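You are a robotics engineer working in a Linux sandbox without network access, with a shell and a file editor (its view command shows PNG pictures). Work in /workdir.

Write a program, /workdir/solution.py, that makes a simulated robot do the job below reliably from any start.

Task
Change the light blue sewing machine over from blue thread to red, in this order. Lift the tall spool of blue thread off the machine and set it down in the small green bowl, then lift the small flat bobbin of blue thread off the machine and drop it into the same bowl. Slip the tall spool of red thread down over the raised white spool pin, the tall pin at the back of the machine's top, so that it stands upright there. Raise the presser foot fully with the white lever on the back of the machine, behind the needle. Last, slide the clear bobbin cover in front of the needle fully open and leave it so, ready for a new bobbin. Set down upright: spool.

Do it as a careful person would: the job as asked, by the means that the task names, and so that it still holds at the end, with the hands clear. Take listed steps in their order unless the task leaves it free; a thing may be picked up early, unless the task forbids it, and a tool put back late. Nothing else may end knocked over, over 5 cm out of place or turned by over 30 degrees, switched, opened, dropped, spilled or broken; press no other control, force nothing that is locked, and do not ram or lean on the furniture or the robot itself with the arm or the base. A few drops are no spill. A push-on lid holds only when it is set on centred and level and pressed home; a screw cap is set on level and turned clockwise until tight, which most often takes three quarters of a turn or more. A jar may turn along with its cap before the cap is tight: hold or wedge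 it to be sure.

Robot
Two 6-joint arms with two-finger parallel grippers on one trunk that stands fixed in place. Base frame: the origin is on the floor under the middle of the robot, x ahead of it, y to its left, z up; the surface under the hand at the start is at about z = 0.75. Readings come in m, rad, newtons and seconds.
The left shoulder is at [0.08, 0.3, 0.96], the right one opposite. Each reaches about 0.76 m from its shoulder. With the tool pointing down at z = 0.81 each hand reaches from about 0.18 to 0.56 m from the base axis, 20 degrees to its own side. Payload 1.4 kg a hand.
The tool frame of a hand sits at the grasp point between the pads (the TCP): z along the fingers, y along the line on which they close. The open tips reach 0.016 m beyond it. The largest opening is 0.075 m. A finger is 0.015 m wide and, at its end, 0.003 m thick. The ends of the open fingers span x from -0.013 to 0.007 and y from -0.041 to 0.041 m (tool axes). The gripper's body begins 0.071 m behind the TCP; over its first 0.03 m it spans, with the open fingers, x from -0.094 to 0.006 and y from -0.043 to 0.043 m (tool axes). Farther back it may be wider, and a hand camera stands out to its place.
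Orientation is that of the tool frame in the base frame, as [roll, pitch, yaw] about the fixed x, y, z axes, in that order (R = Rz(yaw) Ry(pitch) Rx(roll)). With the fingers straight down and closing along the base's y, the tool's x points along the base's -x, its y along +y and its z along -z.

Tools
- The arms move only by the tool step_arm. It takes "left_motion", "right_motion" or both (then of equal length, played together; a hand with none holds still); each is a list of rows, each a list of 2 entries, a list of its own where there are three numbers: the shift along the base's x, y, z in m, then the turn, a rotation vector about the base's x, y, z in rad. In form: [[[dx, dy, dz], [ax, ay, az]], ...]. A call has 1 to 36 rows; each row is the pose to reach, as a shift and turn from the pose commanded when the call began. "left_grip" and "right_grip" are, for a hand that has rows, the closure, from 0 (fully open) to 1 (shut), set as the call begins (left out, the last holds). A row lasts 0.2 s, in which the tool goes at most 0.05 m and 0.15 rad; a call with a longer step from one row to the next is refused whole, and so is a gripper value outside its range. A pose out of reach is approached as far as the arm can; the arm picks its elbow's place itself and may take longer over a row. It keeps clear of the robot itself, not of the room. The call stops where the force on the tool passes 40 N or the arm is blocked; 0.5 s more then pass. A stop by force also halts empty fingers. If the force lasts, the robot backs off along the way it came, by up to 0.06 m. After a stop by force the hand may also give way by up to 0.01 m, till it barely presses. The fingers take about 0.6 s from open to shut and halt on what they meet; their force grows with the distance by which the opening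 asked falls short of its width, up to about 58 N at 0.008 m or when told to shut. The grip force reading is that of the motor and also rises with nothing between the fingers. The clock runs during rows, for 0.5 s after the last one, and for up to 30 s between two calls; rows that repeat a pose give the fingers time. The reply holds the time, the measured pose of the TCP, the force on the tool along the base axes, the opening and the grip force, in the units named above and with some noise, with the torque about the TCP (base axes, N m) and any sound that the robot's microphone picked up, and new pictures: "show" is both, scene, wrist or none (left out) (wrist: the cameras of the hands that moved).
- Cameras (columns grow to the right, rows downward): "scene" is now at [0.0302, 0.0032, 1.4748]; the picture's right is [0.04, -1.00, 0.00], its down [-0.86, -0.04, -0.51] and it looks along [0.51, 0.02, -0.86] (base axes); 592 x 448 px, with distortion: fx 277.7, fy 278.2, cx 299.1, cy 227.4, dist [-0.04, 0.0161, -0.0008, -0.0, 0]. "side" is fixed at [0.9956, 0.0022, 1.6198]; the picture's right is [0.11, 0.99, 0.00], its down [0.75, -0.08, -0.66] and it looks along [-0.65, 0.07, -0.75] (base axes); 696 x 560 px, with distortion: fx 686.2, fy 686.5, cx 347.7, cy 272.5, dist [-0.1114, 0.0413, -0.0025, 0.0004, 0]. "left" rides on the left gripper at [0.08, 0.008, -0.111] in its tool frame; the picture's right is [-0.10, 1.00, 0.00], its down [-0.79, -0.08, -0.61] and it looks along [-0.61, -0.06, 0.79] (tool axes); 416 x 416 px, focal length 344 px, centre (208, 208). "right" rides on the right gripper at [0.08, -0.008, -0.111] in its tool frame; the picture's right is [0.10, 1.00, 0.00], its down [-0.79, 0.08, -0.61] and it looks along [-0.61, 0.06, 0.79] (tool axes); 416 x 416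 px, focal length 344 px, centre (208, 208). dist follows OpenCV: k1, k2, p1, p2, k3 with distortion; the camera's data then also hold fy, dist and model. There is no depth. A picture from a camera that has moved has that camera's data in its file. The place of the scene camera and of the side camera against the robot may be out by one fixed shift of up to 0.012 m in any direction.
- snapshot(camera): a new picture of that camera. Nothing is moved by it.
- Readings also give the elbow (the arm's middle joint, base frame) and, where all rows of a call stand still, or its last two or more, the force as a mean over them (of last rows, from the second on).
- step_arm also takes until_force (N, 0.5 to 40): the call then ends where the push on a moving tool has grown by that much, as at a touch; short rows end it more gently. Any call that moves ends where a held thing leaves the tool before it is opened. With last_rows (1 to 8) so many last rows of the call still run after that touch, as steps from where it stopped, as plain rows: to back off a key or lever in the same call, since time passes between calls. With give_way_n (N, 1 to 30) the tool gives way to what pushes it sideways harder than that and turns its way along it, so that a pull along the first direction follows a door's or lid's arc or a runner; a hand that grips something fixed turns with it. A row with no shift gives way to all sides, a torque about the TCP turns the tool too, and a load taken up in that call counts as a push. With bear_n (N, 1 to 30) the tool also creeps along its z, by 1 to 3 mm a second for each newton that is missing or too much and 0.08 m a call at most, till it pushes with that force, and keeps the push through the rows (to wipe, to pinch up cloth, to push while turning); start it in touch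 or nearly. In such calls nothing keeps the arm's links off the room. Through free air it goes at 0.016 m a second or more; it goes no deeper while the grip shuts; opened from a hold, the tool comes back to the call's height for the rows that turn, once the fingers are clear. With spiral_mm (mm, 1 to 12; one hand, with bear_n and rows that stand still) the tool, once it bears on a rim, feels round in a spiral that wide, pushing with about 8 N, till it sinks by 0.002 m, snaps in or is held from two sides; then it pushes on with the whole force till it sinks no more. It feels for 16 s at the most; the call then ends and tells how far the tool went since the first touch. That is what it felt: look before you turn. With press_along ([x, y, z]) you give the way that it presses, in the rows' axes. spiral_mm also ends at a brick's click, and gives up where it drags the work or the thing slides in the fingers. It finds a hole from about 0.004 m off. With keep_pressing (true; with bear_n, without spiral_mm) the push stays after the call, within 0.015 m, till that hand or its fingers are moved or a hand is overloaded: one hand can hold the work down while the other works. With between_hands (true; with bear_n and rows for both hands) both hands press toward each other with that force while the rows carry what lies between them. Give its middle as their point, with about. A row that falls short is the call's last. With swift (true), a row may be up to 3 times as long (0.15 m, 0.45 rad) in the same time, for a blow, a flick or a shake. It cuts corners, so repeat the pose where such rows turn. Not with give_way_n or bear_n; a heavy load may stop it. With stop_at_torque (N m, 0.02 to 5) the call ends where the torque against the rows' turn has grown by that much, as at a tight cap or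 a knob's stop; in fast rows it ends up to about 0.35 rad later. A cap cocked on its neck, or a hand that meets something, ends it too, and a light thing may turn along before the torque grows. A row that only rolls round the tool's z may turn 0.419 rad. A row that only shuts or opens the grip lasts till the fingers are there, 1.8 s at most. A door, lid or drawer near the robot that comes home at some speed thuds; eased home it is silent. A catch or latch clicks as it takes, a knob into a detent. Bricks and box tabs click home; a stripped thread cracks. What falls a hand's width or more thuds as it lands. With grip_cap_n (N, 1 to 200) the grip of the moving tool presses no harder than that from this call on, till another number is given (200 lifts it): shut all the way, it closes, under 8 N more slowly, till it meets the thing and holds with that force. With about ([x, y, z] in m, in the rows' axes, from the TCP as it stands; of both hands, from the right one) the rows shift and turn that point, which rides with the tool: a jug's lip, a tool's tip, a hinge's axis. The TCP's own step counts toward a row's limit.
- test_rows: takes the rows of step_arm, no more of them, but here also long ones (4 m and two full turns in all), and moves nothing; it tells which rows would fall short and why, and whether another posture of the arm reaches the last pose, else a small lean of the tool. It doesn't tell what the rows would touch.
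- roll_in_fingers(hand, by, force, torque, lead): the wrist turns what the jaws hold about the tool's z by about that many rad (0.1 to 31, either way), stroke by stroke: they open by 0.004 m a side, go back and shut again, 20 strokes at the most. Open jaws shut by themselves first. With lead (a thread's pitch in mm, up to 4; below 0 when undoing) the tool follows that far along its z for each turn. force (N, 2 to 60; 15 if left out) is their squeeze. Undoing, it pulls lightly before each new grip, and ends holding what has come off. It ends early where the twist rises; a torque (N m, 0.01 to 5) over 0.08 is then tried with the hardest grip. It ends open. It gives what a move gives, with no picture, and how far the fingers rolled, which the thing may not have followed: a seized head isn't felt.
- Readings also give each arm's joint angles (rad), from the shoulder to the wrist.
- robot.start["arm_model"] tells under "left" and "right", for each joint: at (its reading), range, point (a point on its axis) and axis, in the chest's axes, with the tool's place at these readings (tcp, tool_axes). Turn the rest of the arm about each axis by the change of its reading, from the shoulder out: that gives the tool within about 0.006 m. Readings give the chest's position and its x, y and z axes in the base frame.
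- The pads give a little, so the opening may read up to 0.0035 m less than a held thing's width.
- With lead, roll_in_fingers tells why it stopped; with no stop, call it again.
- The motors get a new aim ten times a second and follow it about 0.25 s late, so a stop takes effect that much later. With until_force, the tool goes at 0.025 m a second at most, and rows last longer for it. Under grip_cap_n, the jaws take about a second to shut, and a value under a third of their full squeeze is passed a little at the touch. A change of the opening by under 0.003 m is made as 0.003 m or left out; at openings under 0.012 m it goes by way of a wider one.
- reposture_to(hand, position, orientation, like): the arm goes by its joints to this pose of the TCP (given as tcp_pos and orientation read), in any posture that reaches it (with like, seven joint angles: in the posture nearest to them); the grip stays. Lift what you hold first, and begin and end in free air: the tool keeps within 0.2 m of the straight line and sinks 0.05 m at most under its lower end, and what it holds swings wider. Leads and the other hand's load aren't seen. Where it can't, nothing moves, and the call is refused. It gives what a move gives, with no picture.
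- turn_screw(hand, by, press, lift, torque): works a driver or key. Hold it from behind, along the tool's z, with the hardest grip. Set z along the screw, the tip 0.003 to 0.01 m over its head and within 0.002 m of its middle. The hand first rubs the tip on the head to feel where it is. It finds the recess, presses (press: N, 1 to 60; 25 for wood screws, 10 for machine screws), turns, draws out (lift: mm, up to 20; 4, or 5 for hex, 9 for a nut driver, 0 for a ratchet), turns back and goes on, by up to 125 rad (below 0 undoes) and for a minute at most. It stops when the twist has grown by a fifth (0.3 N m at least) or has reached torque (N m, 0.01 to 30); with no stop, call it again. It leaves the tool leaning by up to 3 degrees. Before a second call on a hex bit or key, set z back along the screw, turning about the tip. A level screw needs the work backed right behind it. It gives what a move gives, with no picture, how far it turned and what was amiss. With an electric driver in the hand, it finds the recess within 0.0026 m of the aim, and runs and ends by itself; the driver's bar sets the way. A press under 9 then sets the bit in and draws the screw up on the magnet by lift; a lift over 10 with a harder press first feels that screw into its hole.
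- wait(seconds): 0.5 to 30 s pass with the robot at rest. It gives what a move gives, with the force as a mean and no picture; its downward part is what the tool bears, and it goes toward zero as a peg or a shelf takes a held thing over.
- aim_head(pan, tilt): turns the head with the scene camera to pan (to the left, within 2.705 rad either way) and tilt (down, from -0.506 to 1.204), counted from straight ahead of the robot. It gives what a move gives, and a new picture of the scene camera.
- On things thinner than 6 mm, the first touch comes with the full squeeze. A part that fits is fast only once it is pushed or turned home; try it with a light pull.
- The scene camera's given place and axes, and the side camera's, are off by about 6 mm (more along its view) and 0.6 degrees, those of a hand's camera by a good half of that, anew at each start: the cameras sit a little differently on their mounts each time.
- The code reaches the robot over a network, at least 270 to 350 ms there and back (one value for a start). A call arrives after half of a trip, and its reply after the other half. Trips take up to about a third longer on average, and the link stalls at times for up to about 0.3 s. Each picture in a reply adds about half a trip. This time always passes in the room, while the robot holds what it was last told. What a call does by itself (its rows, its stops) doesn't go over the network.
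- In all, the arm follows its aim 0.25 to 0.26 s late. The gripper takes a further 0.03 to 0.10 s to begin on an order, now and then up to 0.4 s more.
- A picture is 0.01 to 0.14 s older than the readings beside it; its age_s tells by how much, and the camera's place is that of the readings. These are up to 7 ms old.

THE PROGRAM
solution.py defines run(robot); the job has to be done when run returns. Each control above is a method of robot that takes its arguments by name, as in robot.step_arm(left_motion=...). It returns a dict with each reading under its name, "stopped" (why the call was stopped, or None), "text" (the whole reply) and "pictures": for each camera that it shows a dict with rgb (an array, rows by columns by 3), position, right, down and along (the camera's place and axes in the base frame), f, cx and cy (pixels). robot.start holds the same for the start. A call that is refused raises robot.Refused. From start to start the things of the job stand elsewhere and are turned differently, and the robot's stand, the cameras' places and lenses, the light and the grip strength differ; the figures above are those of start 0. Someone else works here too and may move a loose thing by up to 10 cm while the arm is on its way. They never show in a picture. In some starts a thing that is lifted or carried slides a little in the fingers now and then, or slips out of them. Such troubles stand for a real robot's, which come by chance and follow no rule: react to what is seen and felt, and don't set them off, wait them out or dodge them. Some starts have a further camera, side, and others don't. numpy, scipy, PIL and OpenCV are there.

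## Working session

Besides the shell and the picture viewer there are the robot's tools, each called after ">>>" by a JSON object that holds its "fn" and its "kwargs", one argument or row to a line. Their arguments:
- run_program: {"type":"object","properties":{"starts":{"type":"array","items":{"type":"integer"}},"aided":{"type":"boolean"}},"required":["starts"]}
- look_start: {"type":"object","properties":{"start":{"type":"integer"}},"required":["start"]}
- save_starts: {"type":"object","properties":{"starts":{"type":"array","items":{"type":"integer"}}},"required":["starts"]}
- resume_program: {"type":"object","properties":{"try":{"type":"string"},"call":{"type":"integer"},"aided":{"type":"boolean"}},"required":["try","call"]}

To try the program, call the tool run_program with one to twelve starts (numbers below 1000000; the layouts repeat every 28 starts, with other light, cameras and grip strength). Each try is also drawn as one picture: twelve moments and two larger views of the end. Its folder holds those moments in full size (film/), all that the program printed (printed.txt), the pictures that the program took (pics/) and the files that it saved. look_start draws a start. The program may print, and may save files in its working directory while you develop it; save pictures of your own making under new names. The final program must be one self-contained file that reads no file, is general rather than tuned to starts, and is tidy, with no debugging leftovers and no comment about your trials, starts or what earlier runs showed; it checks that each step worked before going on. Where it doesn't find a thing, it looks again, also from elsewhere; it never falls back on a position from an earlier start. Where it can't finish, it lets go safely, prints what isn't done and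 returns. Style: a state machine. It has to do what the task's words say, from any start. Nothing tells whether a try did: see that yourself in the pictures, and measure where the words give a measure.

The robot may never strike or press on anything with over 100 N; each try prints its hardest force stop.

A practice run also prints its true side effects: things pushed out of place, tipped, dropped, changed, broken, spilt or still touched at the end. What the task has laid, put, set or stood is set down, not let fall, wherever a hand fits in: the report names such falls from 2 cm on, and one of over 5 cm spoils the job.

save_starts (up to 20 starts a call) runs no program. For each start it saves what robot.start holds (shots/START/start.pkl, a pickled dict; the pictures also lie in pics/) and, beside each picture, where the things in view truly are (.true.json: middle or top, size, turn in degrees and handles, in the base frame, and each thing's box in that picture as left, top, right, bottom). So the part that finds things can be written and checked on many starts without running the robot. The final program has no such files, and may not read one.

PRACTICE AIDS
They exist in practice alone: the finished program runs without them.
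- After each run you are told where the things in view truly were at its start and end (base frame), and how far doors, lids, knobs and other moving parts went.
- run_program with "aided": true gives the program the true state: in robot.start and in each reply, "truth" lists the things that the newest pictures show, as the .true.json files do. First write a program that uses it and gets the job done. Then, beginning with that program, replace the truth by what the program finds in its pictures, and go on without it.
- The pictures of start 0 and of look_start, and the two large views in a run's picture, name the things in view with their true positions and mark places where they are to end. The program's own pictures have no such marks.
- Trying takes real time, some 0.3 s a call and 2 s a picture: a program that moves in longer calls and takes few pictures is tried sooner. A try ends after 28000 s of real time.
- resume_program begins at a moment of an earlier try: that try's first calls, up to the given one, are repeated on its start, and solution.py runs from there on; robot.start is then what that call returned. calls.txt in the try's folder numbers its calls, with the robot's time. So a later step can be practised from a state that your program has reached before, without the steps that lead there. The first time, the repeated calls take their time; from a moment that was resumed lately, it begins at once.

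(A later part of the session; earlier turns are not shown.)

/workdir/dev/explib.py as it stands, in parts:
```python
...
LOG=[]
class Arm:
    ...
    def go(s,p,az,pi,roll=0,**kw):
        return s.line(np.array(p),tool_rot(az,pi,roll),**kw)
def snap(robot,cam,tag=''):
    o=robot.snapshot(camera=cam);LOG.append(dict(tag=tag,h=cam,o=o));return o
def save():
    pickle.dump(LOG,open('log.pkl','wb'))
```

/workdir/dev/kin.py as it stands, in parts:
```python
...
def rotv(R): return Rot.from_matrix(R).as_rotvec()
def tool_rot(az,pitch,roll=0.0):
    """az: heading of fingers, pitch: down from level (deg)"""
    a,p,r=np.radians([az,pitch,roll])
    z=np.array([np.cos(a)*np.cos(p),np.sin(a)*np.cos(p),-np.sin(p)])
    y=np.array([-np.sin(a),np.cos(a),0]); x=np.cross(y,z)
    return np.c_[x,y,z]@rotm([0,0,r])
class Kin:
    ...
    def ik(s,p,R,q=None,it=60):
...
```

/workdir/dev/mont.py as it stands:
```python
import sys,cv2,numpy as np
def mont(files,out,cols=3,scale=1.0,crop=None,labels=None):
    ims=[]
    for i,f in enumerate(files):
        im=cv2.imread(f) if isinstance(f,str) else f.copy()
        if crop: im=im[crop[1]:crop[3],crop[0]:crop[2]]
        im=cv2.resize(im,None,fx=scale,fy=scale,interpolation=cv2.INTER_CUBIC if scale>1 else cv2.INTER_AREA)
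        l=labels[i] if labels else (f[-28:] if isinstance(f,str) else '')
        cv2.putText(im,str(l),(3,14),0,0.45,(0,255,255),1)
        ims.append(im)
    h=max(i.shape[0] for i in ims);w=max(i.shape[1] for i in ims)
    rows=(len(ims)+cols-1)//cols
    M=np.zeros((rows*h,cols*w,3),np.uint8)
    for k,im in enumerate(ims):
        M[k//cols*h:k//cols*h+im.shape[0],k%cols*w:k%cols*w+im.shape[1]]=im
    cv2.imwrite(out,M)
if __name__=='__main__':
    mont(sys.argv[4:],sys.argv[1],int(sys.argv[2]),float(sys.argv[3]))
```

```bash
cd /workdir; ls runs/003_start0 runs/003_start0/pics | head -90 | tr '\n' ' '; head -c 2500 runs/003_start0/printed.txt; python3 dev/mont.py /tmp/m.png 4 1 runs/003_start0/pics/*left.png
```

```text
runs/003_start0: calls.txt film film.png log.pkl pics printed.txt solution.py  runs/003_start0/pics: 000_left.json 000_left.png 000_right.json 000_right.png 000_scene.json 000_scene.png 000_side.json 000_side.png 001_left.json 001_left.png 002_left.json 002_left.png 003_left.json 003_left.png 005_left.json 005_left.png 006_left.json 006_left.png 007_left.json 007_left.png 007_scene.json 007_scene.png 008_side.json 008_side.png 009_right.json 009_right.png 010_right.json 010_right.png 012_right.json 012_right.png 013_right.json 013_right.png 014_right.json 014_right.png 016_right.json 016_right.png 017_right.json 017_right.png 018_left.json 018_left.png 020_left.json 020_left.png 021_left.json 021_left.png 022_left.json 022_left.png 024_left.json 024_left.png 025_side.json 025_side.png 026_scene.json 026_scene.png left  err mm [-0.4  2.2 -5.7] deg [0.2 0.8 0.1] F [-3.1 -0.9 -4.1] None t 1.9 q [-0.021  0.218  1.4    1.21   1.45  -0.349]
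time: 1.9
left_tcp_pos: [0.4196, 0.3022, 1.0243]
left_orientation: [-3.14, 0.335, 2.795]
left_contact_force: [-3.1, -0.9, -4.1]
left_moment: [0.03, -0.04, 0.03]
left_finger_gap: 0.0751
left_grasp_force: 0.1
left_joint angles: [-0.021, 0.218, 0.0, 1.4, 1.21, 1.45, -0.349]
left_elbow: [0.137, 0.302, 1.218]
right_tcp_pos: [0.3962, -0.3025, 0.8845]
right_orientation: [-3.136, -0.002, -3.14]
right_contact_force: [-0.3, -0.3, -0.2]
right_moment: [-0.01, -0.02, 0.0]
right_finger_gap: 0.0751
right_grasp_force: 0.1
right_joint angles: [-0.005, 0.466, 0.0, 1.63, 1.047, 1.576, -0.005]
right_elbow: [0.199, -0.3009, 1.1961]
left joints allow a turn about the tool's z of: [1.745, -2.443]
chest position: [0.0, 0.0, 0.9599]
chest axes: [[1.0, 0.0, 0.0], [0.0, 1.0, 0.0], [0.0, 0.0, 1.0]]
head pan, tilt: [0.042, 1.038]
dict_keys(['stopped', 'text', 'time', 'left_tcp_pos', 'left_orientation', 'left_contact_force', 'left_moment', 'left_finger_gap', 'left_grasp_force', 'left_joint angles', 'left_elbow', 'right_tcp_pos', 'right_orientation', 'right_contact_force', 'right_moment', 'right_finger_gap', 'right_grasp_force', 'right_joint angles', 'right_elbow', "left joints allow a turn about the tool's z of", 'chest position', 'chest axes', 'head pan, tilt', 'truth', 'pictures'])
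left  err mm [0.  1.5 6.3] deg [-0.2 -1.1  0.3] F [-1.4  0.6 -1.9] None t 3.6 q [-0.005  0.302  1.176  1.3    1.292 -0.649]
left  err mm [-1.6 -1.5  3. ] deg [ 0.2  0.3 -0.1] F [-4.3  0.2 -2.6] None t 5.2 q [ 0.     0.333  1.223  1.058  1.1   -0.66 ]
left  err mm [ 2.4  1.8 -7.1] deg [ 0.1  0.4 -0.3] F [6.2 0.7 2.9] None t 6.8 q [ 0.07   0.204  1.506  0.585  1.065 -0.4  ]
left  err mm [-1.7 -1.8 10.6] deg [-0.5 -1.4 -0.1] F [1.8 0.6 3.1] None t 8.2 q [ 0.133  0.236  1.646  0.26   1.084 -0.304]
left  err mm [ 2.8 -3.1 -6.2] deg [0.6 1.2 0. ] F [ 4.9 -0.6  1.1] None t 9.9 q [ 0.089  0.22   2.046 -0.457  0.976 -0.129]
right  err mm [-1.1 -0.1 -5.3] deg [-0.3  0.6 -0.8] F [ 1.1 -0.4 -1.4] None t 13.1 q [ 0.241  0.089  1.707  0.85   1.44  -0.236]
right  err mm [-0.3 -3.3  3.2] deg [0.1 0.  0.2] F [-3.8 -2.2 -3.6] None t 15.1 q [ 0.339  0.19   1.503  0.824  1.236 -0.428]
right  err mm [-0.6 -1.3  2.1] deg [-0.2 -0.4  0.3] F [-8.7 -3.9 -3.6] None t 17.2 q [ 0.457  0.41   1.196  0.728  1.194 -0.347]
right  err mm [ 1.8  5.4 -2.1] deg [0.1 0.5 0.2] F [5.7 0.9 2.3] None t 19.2 q [ 0.337  0.265 
```

View /tmp/m.png

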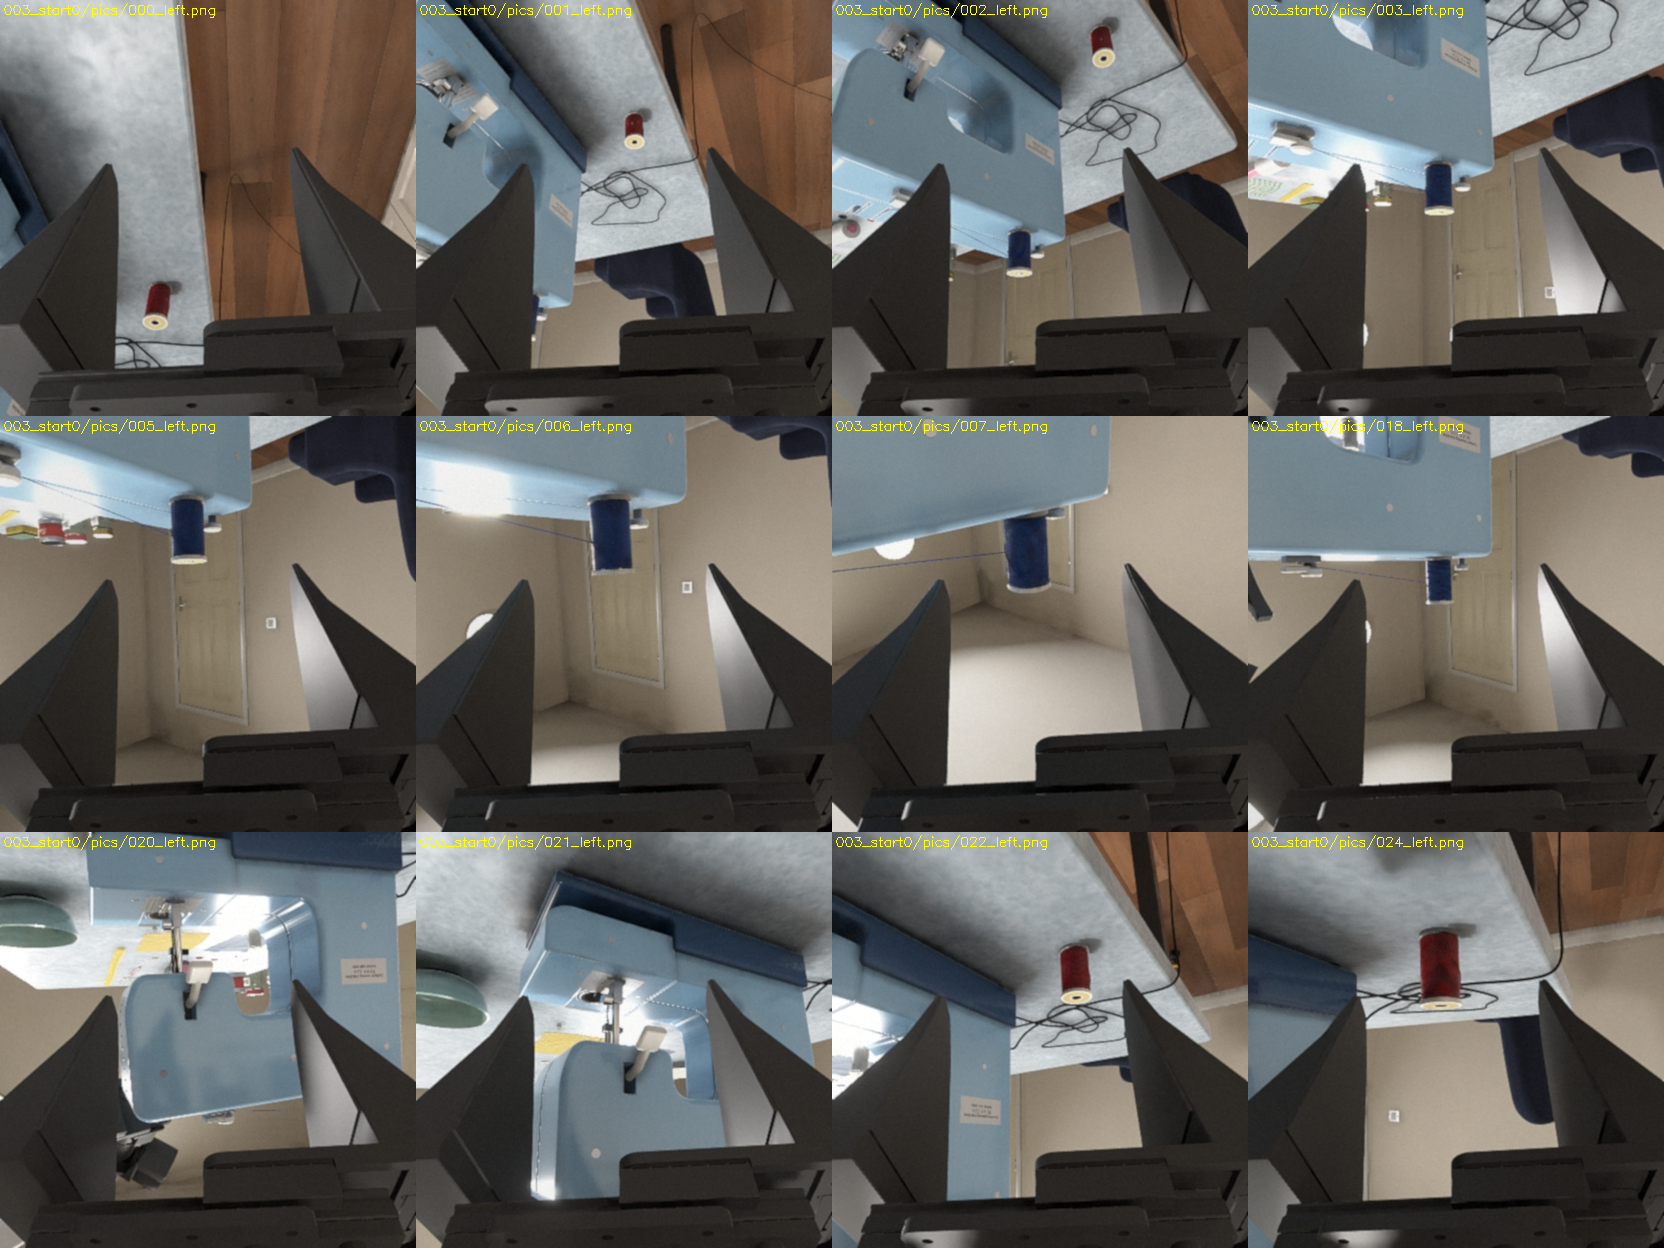

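```bash
cd /workdir; python3 - <<'E'
import sys;sys.path.insert(0,'dev')
from mont import *
P='runs/003_start0/pics/'
ims=[cv2.imread(P+f)[::-1,::-1] for f in ['009_right.png','010_right.png','012_right.png','013_right.png','014_right.png','016_right.png']]
mont(ims,'/tmp/m.png',3,1.5)
mont([cv2.imread(P+'008_side.png')[100:450,330:680],cv2.imread(P+'025_side.png')[150:500,330:680]],'/tmp/m2.png',2,2.5)
E
```

```text
(no output)
```

View /tmp/m.png

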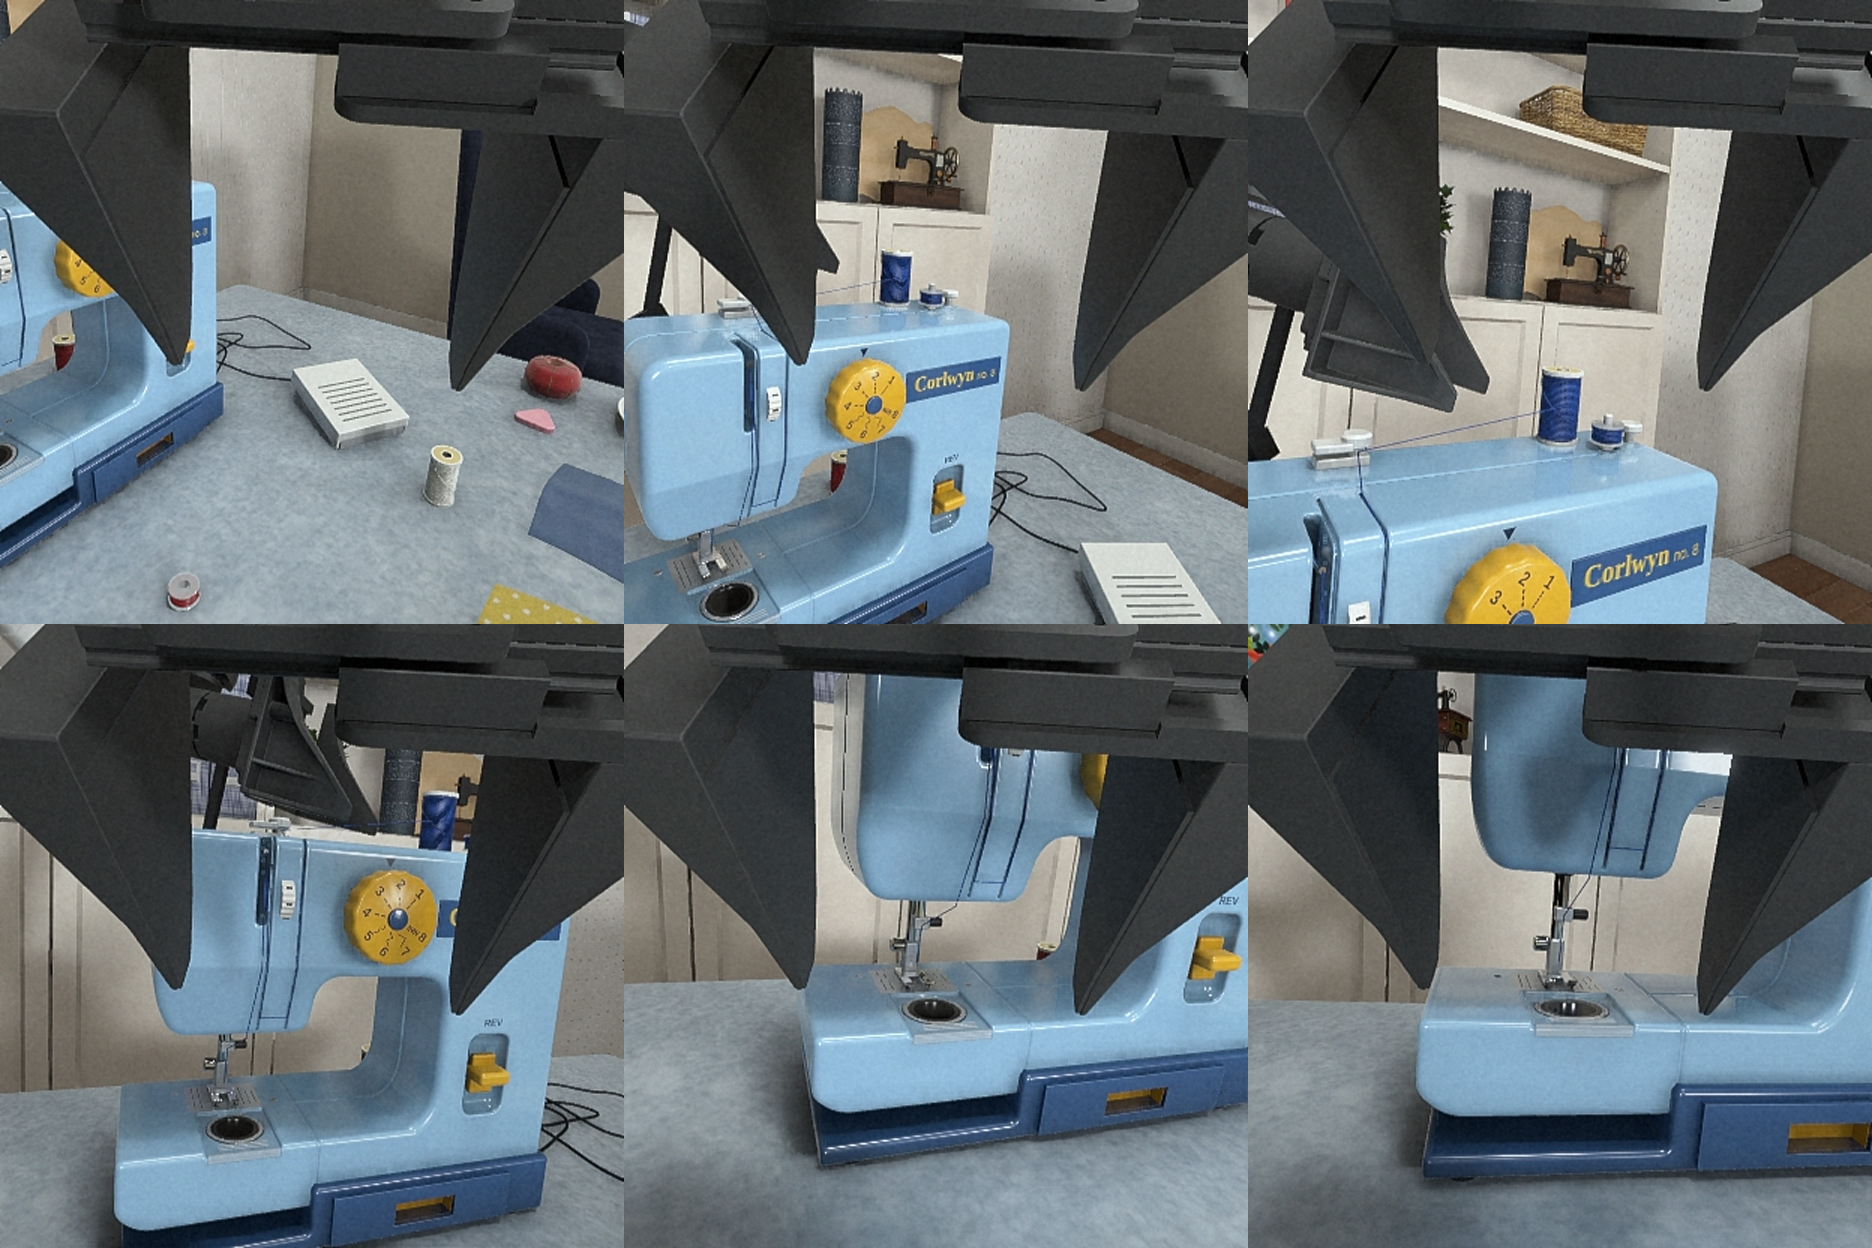

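View /tmp/m2.png

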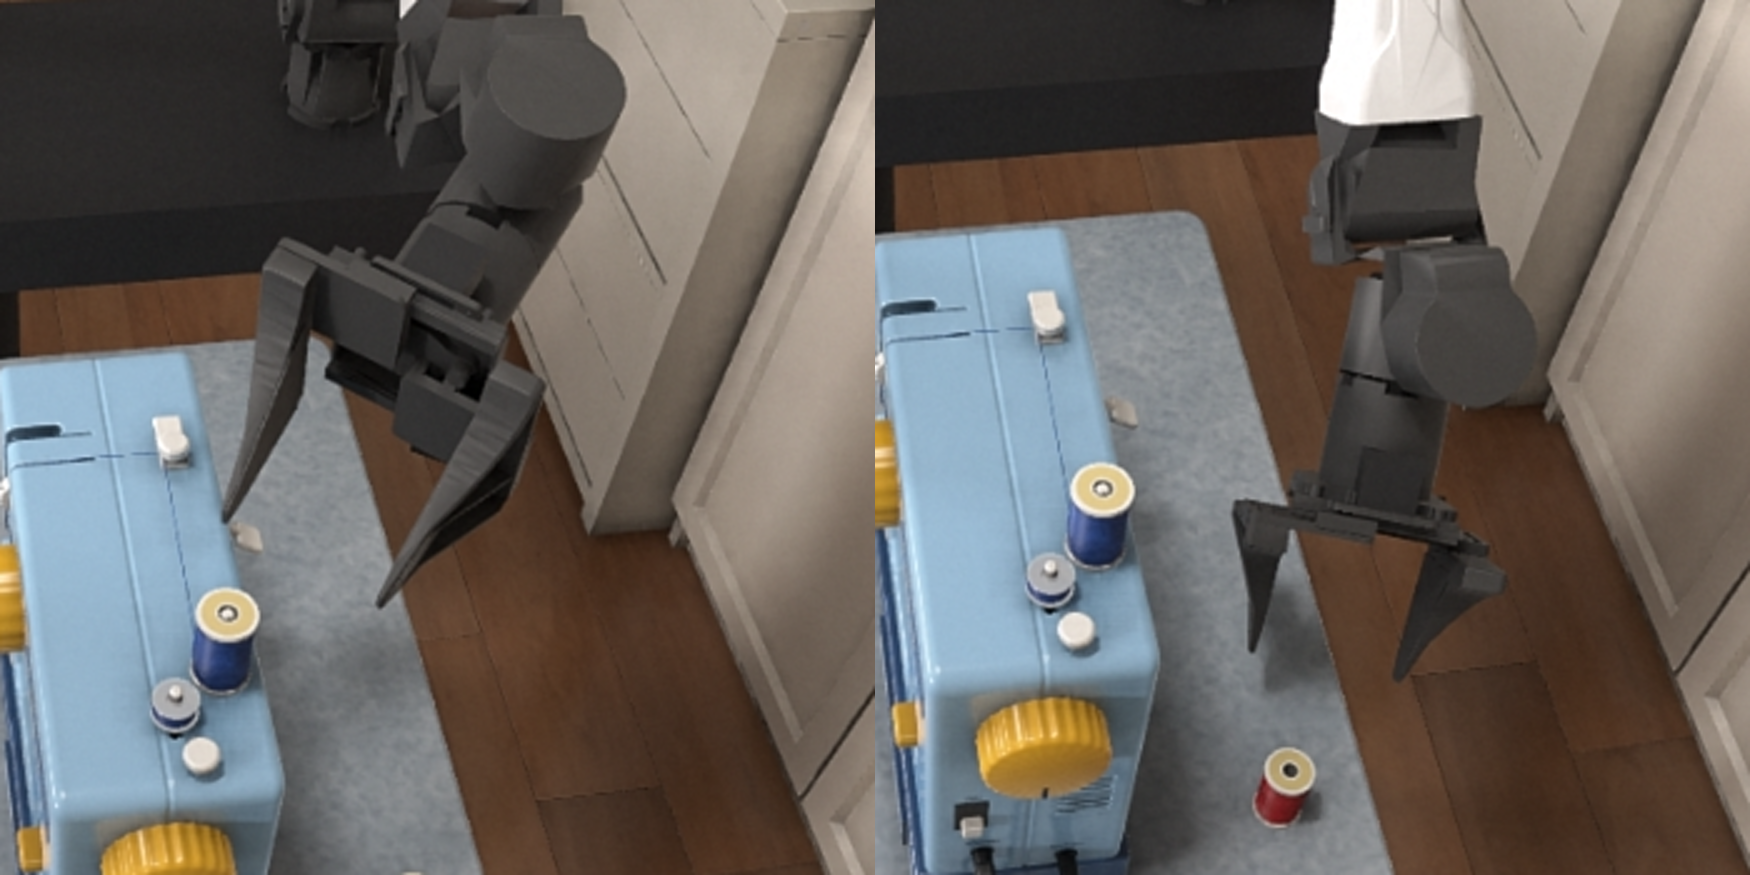

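```bash
cd /workdir; cat > /tmp/a.py <<'E'
import sys;sys.path.insert(0,'/workdir/dev')
from kin import *
import pickle
L=pickle.load(open('runs/003_start0/log.pkl','rb'))
for i,e in enumerate(L):
    o=e['o']
    for c,p in o['pictures'].items():
        if c not in('left','right'):continue
        Rc=np.array([p['right'],p['down'],p['along']]).T
        Rt=Rot.from_euler('xyz',o[c+'_orientation']).as_matrix()
        print(i,c,(Rt.T@(p['position']-o[c+'_tcp_pos'])).round(4),np.degrees(rotv(Rt.T@Rc)).round(2))
        if i in(3,):print(o['truth'])
        T=o['truth']
        if isinstance(T,dict): T=T.get('things',T)
        for t in T:
            if t['name'] in('thread spool','wound bobbin','presser foot lever','stitch dial') and 'box' in t and len(o['pictures'])==1:
                x=Rc.T@(np.array(t['centre'])-p['position']);uv=x[:2]/x[2]*p['f']+208
                b=t['box'];print('     ',t['name'],b,uv.round(),(np.array([b[0]+b[2],b[1]+b[3]])/2-uv).round(),round(x[2],3))
E
python3 /tmp/a.py
```

```text
0 right [ 0.0802 -0.0086 -0.1095] [-30.56 -27.74  81.15]
0 left [ 0.0807  0.0085 -0.1112] [-28.43 -31.42  91.81]
1 left [ 0.0806  0.0086 -0.1111] [-28.36 -31.44  91.86]
2 left [ 0.0809  0.0085 -0.1115] [-28.31 -31.4   91.86]
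3 left [ 0.0808  0.0082 -0.1113] [-28.4  -31.48  91.83]
[{'name': 'thread spool', 'centre': [0.6, 0.117, 1.008], 'size': [0.026, 0.026, 0.044], 'yaw': 0.0, 'tilt': 0, 'foot_top_z': [0.986, 1.03]}, {'name': 'small bowl', 'centre': [0.316, -0.1, 0.773], 'size': [0.12, 0.117, 0.046], 'yaw': 160.0, 'tilt': 0, 'foot_top_z': [0.75, 0.796]}, {'name': 'wound bobbin', 'centre': [0.62, 0.094, 0.996], 'size': [0.02, 0.02, 0.012], 'yaw': 0.0, 'tilt': 0, 'foot_top_z': [0.99, 1.001]}, {'name': 'thread spool', 'centre': [0.625, 0.23, 0.772], 'size': [0.026, 0.026, 0.044], 'yaw': -126.0, 'tilt': 0, 'foot_top_z': [0.75, 0.794]}, {'name': 'spool pin seat', 'top': [0.6, 0.117, 0.986], 'size': [0.03, 0.03], 'yaw': 0.0}, {'name': 'presser foot lever', 'centre': [0.451, 0.159, 0.885], 'handles': [[0.451, 0.165, 0.88]], 'moves': 'turns', 'axis': [1.0, 0.0, 0.0], 'pivot': [0.451, 0.133, 0.9], 'now': -0.0, 'shut_open': [0.0, 55.0]}, {'name': 'bobbin cover', 'centre': [0.453, 0.059, 0.816], 'handles': [[0.453, 0.043, 0.817]], 'moves': 'slides', 'axis': [0.0, -1.0, 0.0], 'now': 0.0, 'shut_open': [0.0, 0.034]}, {'name': 'spool pin', 'centre': [0.6, 0.117, 1.01], 'handles': [[0.6, 0.117, 1.026]], 'moves': 'slides', 'axis': [0.0, 0.0, 1.0], 'now': 0.032, 'shut_open': [0.0, 0.032]}, {'name': 'empty bobbin', 'centre': [0.495, -0.2, 0.756], 'size': [0.02, 0.02, 0.012], 'yaw': 0.0, 'tilt': 0, 'foot_top_z': [0.75, 0.762]}, {'name': 'dotted cotton patch', 'centre': [0.552, -0.336, 0.751], 'corners': [[0.612, -0.251, 0.751], [0.485, -0.258, 0.752], [0.489, -0.424, 0.751], [0.617, -0.418, 0.751]], 'top_z': 0.752, 'own_corners': [[0.489, -0.424, 0.751], [0.617, -0.418, 0.751], [0.612, -0.251, 0.751], [0.485, -0.258, 0.752]], 'lies_open': 1.0}, {'name': 'winder spindle', 'centre': [0.62, 0.094, 0.995], 'moves':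 'turns', 'axis': [0.0, 0.0, 1.0], 'pivot': [0.62, 0.094, 0.986], 'now': -0.0, 'shut_open': [0.0, 360.0]}, {'name': 'tension dial', 'centre': [0.467, 0.046, 0.954], 'handles': [[0.467, 0.034, 0.954]], 'moves': 'turns', 'axis': [1.0, 0.0, 0.0], 'pivot': [0.467, 0.046, 0.954], 'now': 80.0, 'shut_open': [0.0, 160.0]}, {'name': 'sewing machine', 'centre': [0.523, 0.087, 0.875], 'size': [0.272, 0.109, 0.251], 'yaw': 0.0, 'tilt': 0, 'foot_top_z': [0.75, 1.001]}, {'name': 'stitch dial', 'centre': [0.524, 0.03, 0.947], 'handles': [[0.524, 0.029, 0.947]], 'moves': 'turns', 'axis': [0.0, 1.0, 0.0], 'pivot': [0.524, 0.035, 0.947], 'now': 40.0, 'shut_open': [0.0, 280.0]}, {'name': 'presser foot', 'centre': [0.45, 0.112, 0.843], 'moves': 'slides', 'axis': [0.0, 0.0, 1.0], 'now': -0.0, 'shut_open': [0.0, 0.008]}, {'name': 'handwheel', 'centre': [0.67, 0.087, 0.94], 'handles': [[0.672, 0.087, 0.94]], 'moves': 'turns', 'axis': [1.0, 0.0, 0.0], 'pivot': [0.667, 0.087, 0.94], 'now': -0.0, 'shut_open': [0.0, 360.0]}]
4 left [ 0.0803  0.0084 -0.1112] [-28.39 -31.38  91.79]
5 left [ 0.0803  0.0081 -0.1113] [-28.42 -31.37  91.77]
6 left [ 0.0805  0.008  -0.1113] [-28.49 -31.4   91.77]
8 right [ 0.081  -0.0085 -0.1104] [-30.57 -27.68  81.18]
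9 right [ 0.0809 -0.0082 -0.1105] [-30.47 -27.73  81.13]
10 right [ 0.0815 -0.0081 -0.1104] [-30.51 -27.81  81.15]
11 right [ 0.0814 -0.008  -0.1106] [-30.44 -27.84  81.12]
12 right [ 0.0815 -0.0081 -0.1103] [-30.59 -27.77  81.15]
13 right [ 0.0817 -0.0082 -0.1104] [-30.54 -27.82  81.09]
14 right [ 0.0813 -0.0085 -0.1108] [-30.54 -27.73  81.1 ]
15 left [ 0.0802  0.0079 -0.1118] [-28.43 -31.27  91.8 ]
16 left [ 0.0805  0.008  -0.1116] [-28.36 -31.44  91.8 ]
17 left [ 0.0805  0.0078 -0.1113] [-28.46 -31.4   91.84]
18 left [ 0.0804  0.008  -0.1116] [-28.43 -31.33  91.81]
19 left [ 0.0801  0.0081 -0.1116] [-28.39 -31.33  91.83]
```

```bash
cd /workdir; python3 - <<'E'
import sys;sys.path.insert(0,'dev')
from mont import *
S=list(range(0,24))
mont([f'shots/{s}/pics/000_right.png' for s in S],'/tmp/m.png',8,0.55,labels=S)
import numpy as np
for s in range(40):
    o=[]
    for c in('left','right'):
        g=cv2.imread(f'shots/{s}/pics/000_{c}.png',0).astype(float)
        r=g[190:230,100:135]; gx=np.abs(np.diff(r,axis=1)).max(1); rng=np.ptp(r,axis=1)
        n=g[230:280,60:100];n=(n-cv2.GaussianBlur(n,(0,0),2)).std()
        o+=[round(np.median(gx/rng),2),round(n,1)]
    print(s,*o,end=' | ')
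E
```

```text
0 0.36 1.4 0.85 2.4 | 1 0.63 5.5 0.39 4.8 | 2 0.51 4.1 0.5 1.3 | 3 0.55 6.2 0.86 2.7 | 4 0.4 8.9 0.52 3.3 | 5 0.52 3.1 0.82 1.8 | 6 0.68 6.3 0.64 2.9 | 7 0.46 10.2 0.91 2.2 | 8 0.42 4.0 0.62 2.2 | 9 0.35 3.7 0.79 2.4 | 10 0.46 4.2 0.87 3.2 | 11 0.4 4.3 0.57 1.6 | 12 0.71 6.8 0.57 3.7 | 13 0.41 4.2 0.64 2.9 | 14 0.31 1.5 0.51 1.3 | 15 0.26 6.8 0.59 11.0 | 16 0.64 2.8 0.34 1.3 | 17 0.45 4.8 0.37 1.7 | 18 0.44 3.2 0.34 2.1 | 19 0.43 10.1 0.5 2.4 | 20 0.5 8.2 0.66 2.3 | 21 0.6 2.0 0.93 2.3 | 22 0.57 8.7 0.37 1.5 | 23 0.62 14.1 0.72 2.5 | 24 0.56 13.8 0.44 1.9 | 25 0.47 3.2 0.51 4.9 | 26 0.87 3.3 0.36 1.2 | 27 0.4 1.2 0.95 2.6 | 28 0.48 2.5 0.39 3.3 | 29 0.46 4.2 0.39 1.4 | 30 0.28 3.2 0.62 2.5 | 31 0.48 4.5 0.6 14.5 | 32 0.59 1.5 0.39 2.3 | 33 0.31 3.4 0.86 1.8 | 34 0.29 3.1 0.71 3.0 | 35 0.39 2.2 0.6 2.2 | 36 0.39 3.0 0.85 8.2 | 37 0.48 3.0 0.52 2.3 | 38 0.73 2.2 0.98 1.5 | 39 0.44 1.4 0.58 2.4 | 
```

View /tmp/m.png

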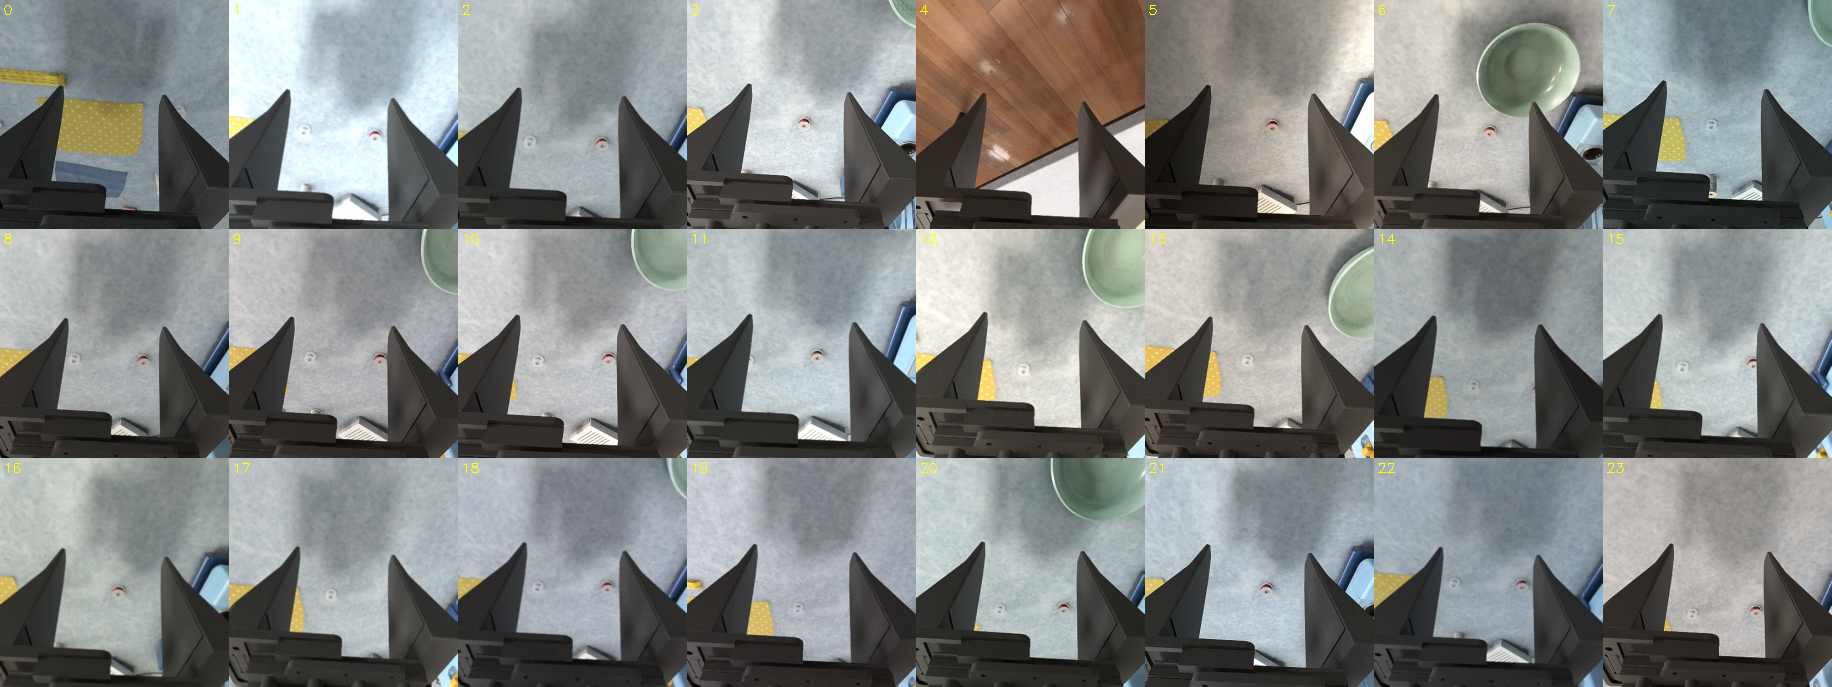

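```bash
cd /workdir; cat > dev/e2.py <<'E'
O=np.array([0.65,-0.033,0.75])
LP=[(-0.25,0.26,0.25,-25,70),(-0.24,0.22,0.28,-30,65),(-0.22,0.18,0.30,-35,60),(-0.18,0.16,0.31,-40,50),(-0.14,0.13,0.32,-40,42),(-0.10,0.10,0.32,-40,36),
(-0.07,0.07,0.30,-40,30),(-0.05,0.05,0.28,-40,25),(-0.05,0.05,0.27,-40,12),(-0.04,0.09,0.27,-55,12),(-0.06,0.14,0.25,-55,30),(-0.06,0.16,0.18,-55,38),(-0.10,0.17,0.17,-60,42),
(-0.14,0.17,0.16,-75,42),(-0.16,0.13,0.14,-80,38),(-0.18,0.11,0.14,-65,38),(-0.19,0.09,0.13,-55,35),(-0.22,0.12,0.17,-50,55),(-0.27,0.10,0.17,-35,50),(-0.30,0.04,0.17,-15,48),(-0.31,-0.02,0.17,0,48),(-0.30,0.04,0.28,-15,58),(-0.26,0.03,0.33,-10,52),(-0.28,0.15,0.28,-15,55),
(-0.20,0.20,0.15,-20,55),(-0.10,0.19,0.12,-20,48),(-0.03,0.18,0.08,-20,40),(-0.15,0.25,0.2,-20,50),(-0.22,0.22,0.25,0,20)]
RP=[(-0.25,-0.24,0.22,30,60),(-0.22,-0.20,0.27,40,58),(-0.18,-0.17,0.31,45,50),(-0.13,-0.14,0.33,45,42),(-0.08,-0.11,0.32,50,35),(-0.07,-0.17,0.26,55,40),(-0.09,-0.19,0.20,65,45),(-0.14,-0.20,0.17,75,48),
(-0.16,-0.16,0.13,80,52),(-0.15,-0.13,0.10,85,50),(-0.15,-0.115,0.085,88,45),(-0.18,-0.14,0.11,60,60),(-0.22,-0.14,0.12,45,60),(-0.27,-0.12,0.13,35,55),(-0.29,-0.07,0.14,20,55),(-0.30,-0.1,0.25,20,55),(-0.30,-0.05,0.27,85,38),(-0.32,-0.02,0.26,88,35)]
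def run(robot):
    LOG.append(dict(tag='start',h='',o=robot.start))
    L=Arm(robot,'left');R=Arm(robot,'right')
    try:
        for p in LP: L.go(O+p[:3],p[3],p[4],hold=2,show='wrist')
        for p in RP: R.go(O+p[:3],p[3],p[4],hold=2,show='wrist')
        snap(robot,'side');snap(robot,'scene')
    finally: save()
E
cat dev/kin.py dev/explib.py dev/e2.py > solution.py
python3 - <<'E'
exec(open('/workdir/solution.py').read())
st=pickle.load(open('/workdir/shots/38/start.pkl','rb'))
for h,PP in(('left',LP),('right',RP)):
    k=Kin(st['arm_model'][h],np.array(st['chest position']))
    for p in PP:
        q,n=k.ik(O+p[:3],tool_rot(p[3],p[4]))
        if n>1e-3 or q[2]<0.4: print(h,p,n,q.round(2))
E
```

```text
(no output)
```

>>> {"fn": "run_program", "kwargs": {
  "starts": [38]
}}

```text
start 38: the program ran to its end; ended at 99 s after 49 calls; force stops 0; side effects: none; picture: runs/004_start38/film.png
truly, at the start (base frame, m): thread spool middle [0.65, -0.033, 1.008], turned 0.0 degrees; small bowl middle [0.335, -0.189, 0.773], turned -94.0 degrees; wound bobbin middle [0.67, -0.056, 0.996], turned 0.0 degrees; thread spool middle [0.713, 0.114, 0.772], turned -57.0 degrees; spool pin seat top [0.65, -0.033, 0.986], turned 0.0 degrees; presser foot lever middle [0.501, 0.009, 0.885], turned to -0.0 degrees (shut 0.0, open 55.0); empty bobbin middle [0.545, -0.35, 0.756], turned 0.0 degrees; wound bobbin middle [0.535, -0.23, 0.756], turned 0.0 degrees; stitch dial middle [0.574, -0.12, 0.947], turned to 40.0 degrees (shut 0.0, open 280.0); presser foot middle [0.5, -0.038, 0.843], slid to -0.0 (shut 0.0, open 0.008); dotted cotton patch middle [0.602, -0.486, 0.751], its own corners [[0.539, -0.574, 0.751], [0.667, -0.568, 0.751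], [0.662, -0.401, 0.751], [0.535, -0.408, 0.752]], 100% lying open; sewing machine middle [0.573, -0.063, 0.875], turned 0.0 degrees; reverse lever middle [0.655, -0.113, 0.851], slid to -0.0 (shut 0.0, open 0.012); accessory drawer middle [0.615, -0.085, 0.767], slid to 0.0 (shut 0.0, open 0.06); thread spool middle [0.725, -0.34, 0.772], turned 0.0 degrees; power switch middle [0.713, -0.091, 0.853], slid to -0.0 (shut 0.0, open 0.01)
truly, at the end (base frame, m): thread spool middle [0.65, -0.033, 1.008], turned 0.0 degrees; small bowl middle [0.335, -0.189, 0.773], turned -94.0 degrees; wound bobbin middle [0.67, -0.056, 0.996], turned 0.0 degrees; thread spool middle [0.713, 0.114, 0.772], turned -57.0 degrees; spool pin seat top [0.65, -0.033, 0.986], turned 0.0 degrees; presser foot lever middle [0.501, 0.01, 0.885], turned to -0.0 degrees (shut 0.0, open 55.0); stitch dial middle [0.574, -0.119, 0.947], turned to 40.0 degrees (shut 0.0, open 280.0); sewing machine middle [0.573, -0.063, 0.875], turned 0.0 degrees; reverse lever middle [0.655, -0.113, 0.851], slid to -0.0 (shut 0.0, open 0.012); wound bobbin middle [0.535, -0.23, 0.756], turned 0.0 degrees; accessory drawer middle [0.615, -0.085, 0.767], slid to 0.0 (shut 0.0, open 0.06); handwheel middle [0.72, -0.063, 0.94], turned to -0.0 degrees (shut 0.0, open 360.0); power plug middle [0.72, -0.043, 0.802], turned 90.0 degrees; power switch middle [0.713, -0.091, 0.853], slid to -0.0 (shut 0.0, open 0.01); pedal plug middle [0.718, -0.085, 0.809], turned 90.0 degrees; empty bobbin middle [0.545, -0.35, 0.756], turned 0.0 degrees
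truly, parts that move: presser foot lever turns from 0 (shut) to 55 (open) degrees: -0 at the start, -0 to -0 on the way, -0 at the end; stitch dial turns from 0 (shut) to 280 (open) degrees: 40 at the start, 40 to 40 on the way, 40 at the end; presser foot slides from 0 (shut) to 8 (open) mm: -0 at the start, -0 to -0 on the way, -0 at the end; reverse lever slides from 0 (shut) to 12 (open) mm: -0 at the start, -0 to -0 on the way, -0 at the end; accessory drawer slides from 0 (shut) to 60 (open) mm: 0 at the start, 0 to 0 on the way, 0 at the end; power switch slides from 0 (shut) to 10 (open) mm: -0 at the start, -0 to -0 on the way, -0 at the end; bobbin cover slides from 0 (shut) to 34 (open) mm: 0 at the start, 0 to 0 on the way, 0 at the end; needle bar slides from 0 (shut) to 22 (open) mm: 0.3 at the start, 0.2 to 0.4 on the way, 0.3 at the end
3] F [ 3.6 -1.2  1. ] None t 56.6 q [ 0.15   0.262  1.789  0.405  1.442 -0.145]
left  err mm [-2.5  2.3  1. ] deg [ 0.5  0.7 -0.1] F [ 3.5 -1.3  0.9] None t 59.4 q [ 0.454 -0.278  2.429 -0.182  1.995  0.162]
right  err mm [ 0.9 -0.9 -1.2] deg [-0.3  0.4 -0.2] F [3.1 0.5 1.6] None t 62.4 q [ 0.016 -0.005  1.904  0.782  1.33  -0.45 ]
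right  err mm [-2.  -1.2  0.8] deg [ 0.3 -0.7 -0.6] F [-3.8  0.1 -2.4] None t 64.3 q [ 0.099  0.087  1.618  0.946  1.269 -0.515]
right  err mm [ 0.5 -0.5  1.1] deg [-0.  -0.2  0.1] F [-4.6  0.  -2.5] None t 66.4 q [ 0.124  0.211  1.358  0.986  1.166 -0.539]
right  err mm [-0.7 -0.1 -0.4] deg [-0.5  0.4  0.3] F [-0.8 -1.   0. ] None t 68.4 q [ 0.154  0.34   1.183  0.901  1.117 -0.466]
right  err mm [-1.5 -0.8 -1. ] deg [-0.2  0.4  0.1] F [-5.7 -0.2 -2.6] None t 70.2 q [ 0.162  0.492  1.082  0.75   1.007 -0.461]
right  err mm [2.  3.3 1.9] deg [ 0.4 -0.4 -0.1] F [-4.8  0.5 -1.5] None t 72.2 q [ 0.04   0.606  1.07   0.829  0.909 -0.696]
right  err mm [2.1 1.4 4.9] deg [-0.1 -0.8  0.2] F [0.4 0.3 1.7] None t 74.1 q [ 0.     0.663  1.136  0.934  0.876 -0.995]
right  err mm [  0.9   0.9 -10.5] deg [-0.1  1.3 -0. ] F [ 6.  -0.7  0.2] None t 76.1 q [-0.019  0.607  1.367  0.976  0.866 -1.248]
right  err mm [-2.6 -1.2 -0.4] deg [0.6 0.3 0.3] F [ 5.1 -0.6 -0.6] None t 77.9 q [ 0.089  0.571  1.531  0.846  0.923 -1.246]
right  err mm [-0.4 -2.8  7. ] deg [-0.6 -0.6 -0.5] F [-5.6 -1.   0.1] None t 79.6 q [ 0.145  0.661  1.484  0.791  0.908 -1.264]
right  err mm [ 0.9 -0.7  0.8] deg [-0.1 -0.1 -0.1] F [-4.8 -0.1 -0.3] None t 81.4 q [ 0.148  0.733  1.48   0.745  0.805 -1.312]
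right  err mm [ -6.6  -7.5 -12. ] deg [-0.8  2.2  0.5] F [ 3.1 -3.1 -1. ] None t 84.0 q [ 0.211  0.492  1.759  0.567  1.194 -0.777]
right  err mm [7.9 9.7 6.3] deg [ 0.4 -2.   0. ] F [ 4.   0.6 -0.8] None t 85.9 q [ 0.295  0.276  1.979  0.379  1.335 -0.435]
right  err mm [0.  0.  1.5] deg [0.1 0.1 0.2] F [ 6.3  2.1 -0.1] None t 87.7 q [ 0.394  0.038  2.267  0.236  1.443 -0.18 ]
right  err mm [-2.3 -0.3  1.8] deg [-0.  -0.7  0.1] F [-1.8 -2.3 -0.3] None t 89.7 q [0.634 0.033 2.229 0.276 1.738 0.23 ]
right  err mm [-0.2  0.3 -5.6] deg [-0.6  0.3 -0.7] F [-1.4  0.1 -2.6] None t 91.9 q [ 0.567 -0.134  1.96   0.726  1.707  0.187]
right  err mm [0.4 0.5 3.8] deg [ 0.1 -0.2  0.2] F [-3.5  0.3 -2.3] None t 95.6 q [ 0.384 -0.023  1.831  0.806  0.792 -0.883]
right  err mm [ 3.4 -0.6 -1.8] deg [-0.6  0.6 -0.1] F [4.2 1.  0.4] None t 97.4 q [ 0.468 -0.035  1.93   0.658  0.775 -0.808]
```

```bash
cd /workdir; cat > dev/data.py <<'E'
import pickle,numpy as np,cv2
def pics(run):
    L=pickle.load(open(f'/workdir/runs/{run}/log.pkl','rb'));out=[]
    for e in L:
        for c,p in e['o'].get('pictures',{}).items(): out.append(dict(cam=c,p=p,o=e['o'],tag=e.get('tag','')))
    return out
def up(p): return np.ascontiguousarray(p['rgb'][::-1,::-1,::-1])
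E
python3 - <<'E'
import sys;sys.path.insert(0,'dev')
from mont import *;from data import *
P=pics('004_start38')
for c,f in(('left','/tmp/m.png'),('right','/tmp/m2.png')):
    I=[i for i,e in enumerate(P) if e['cam']==c][1:]
    mont([up(P[i]['p']) for i in I],f,6,0.75,labels=I)
E
```

```text
(no output)
```

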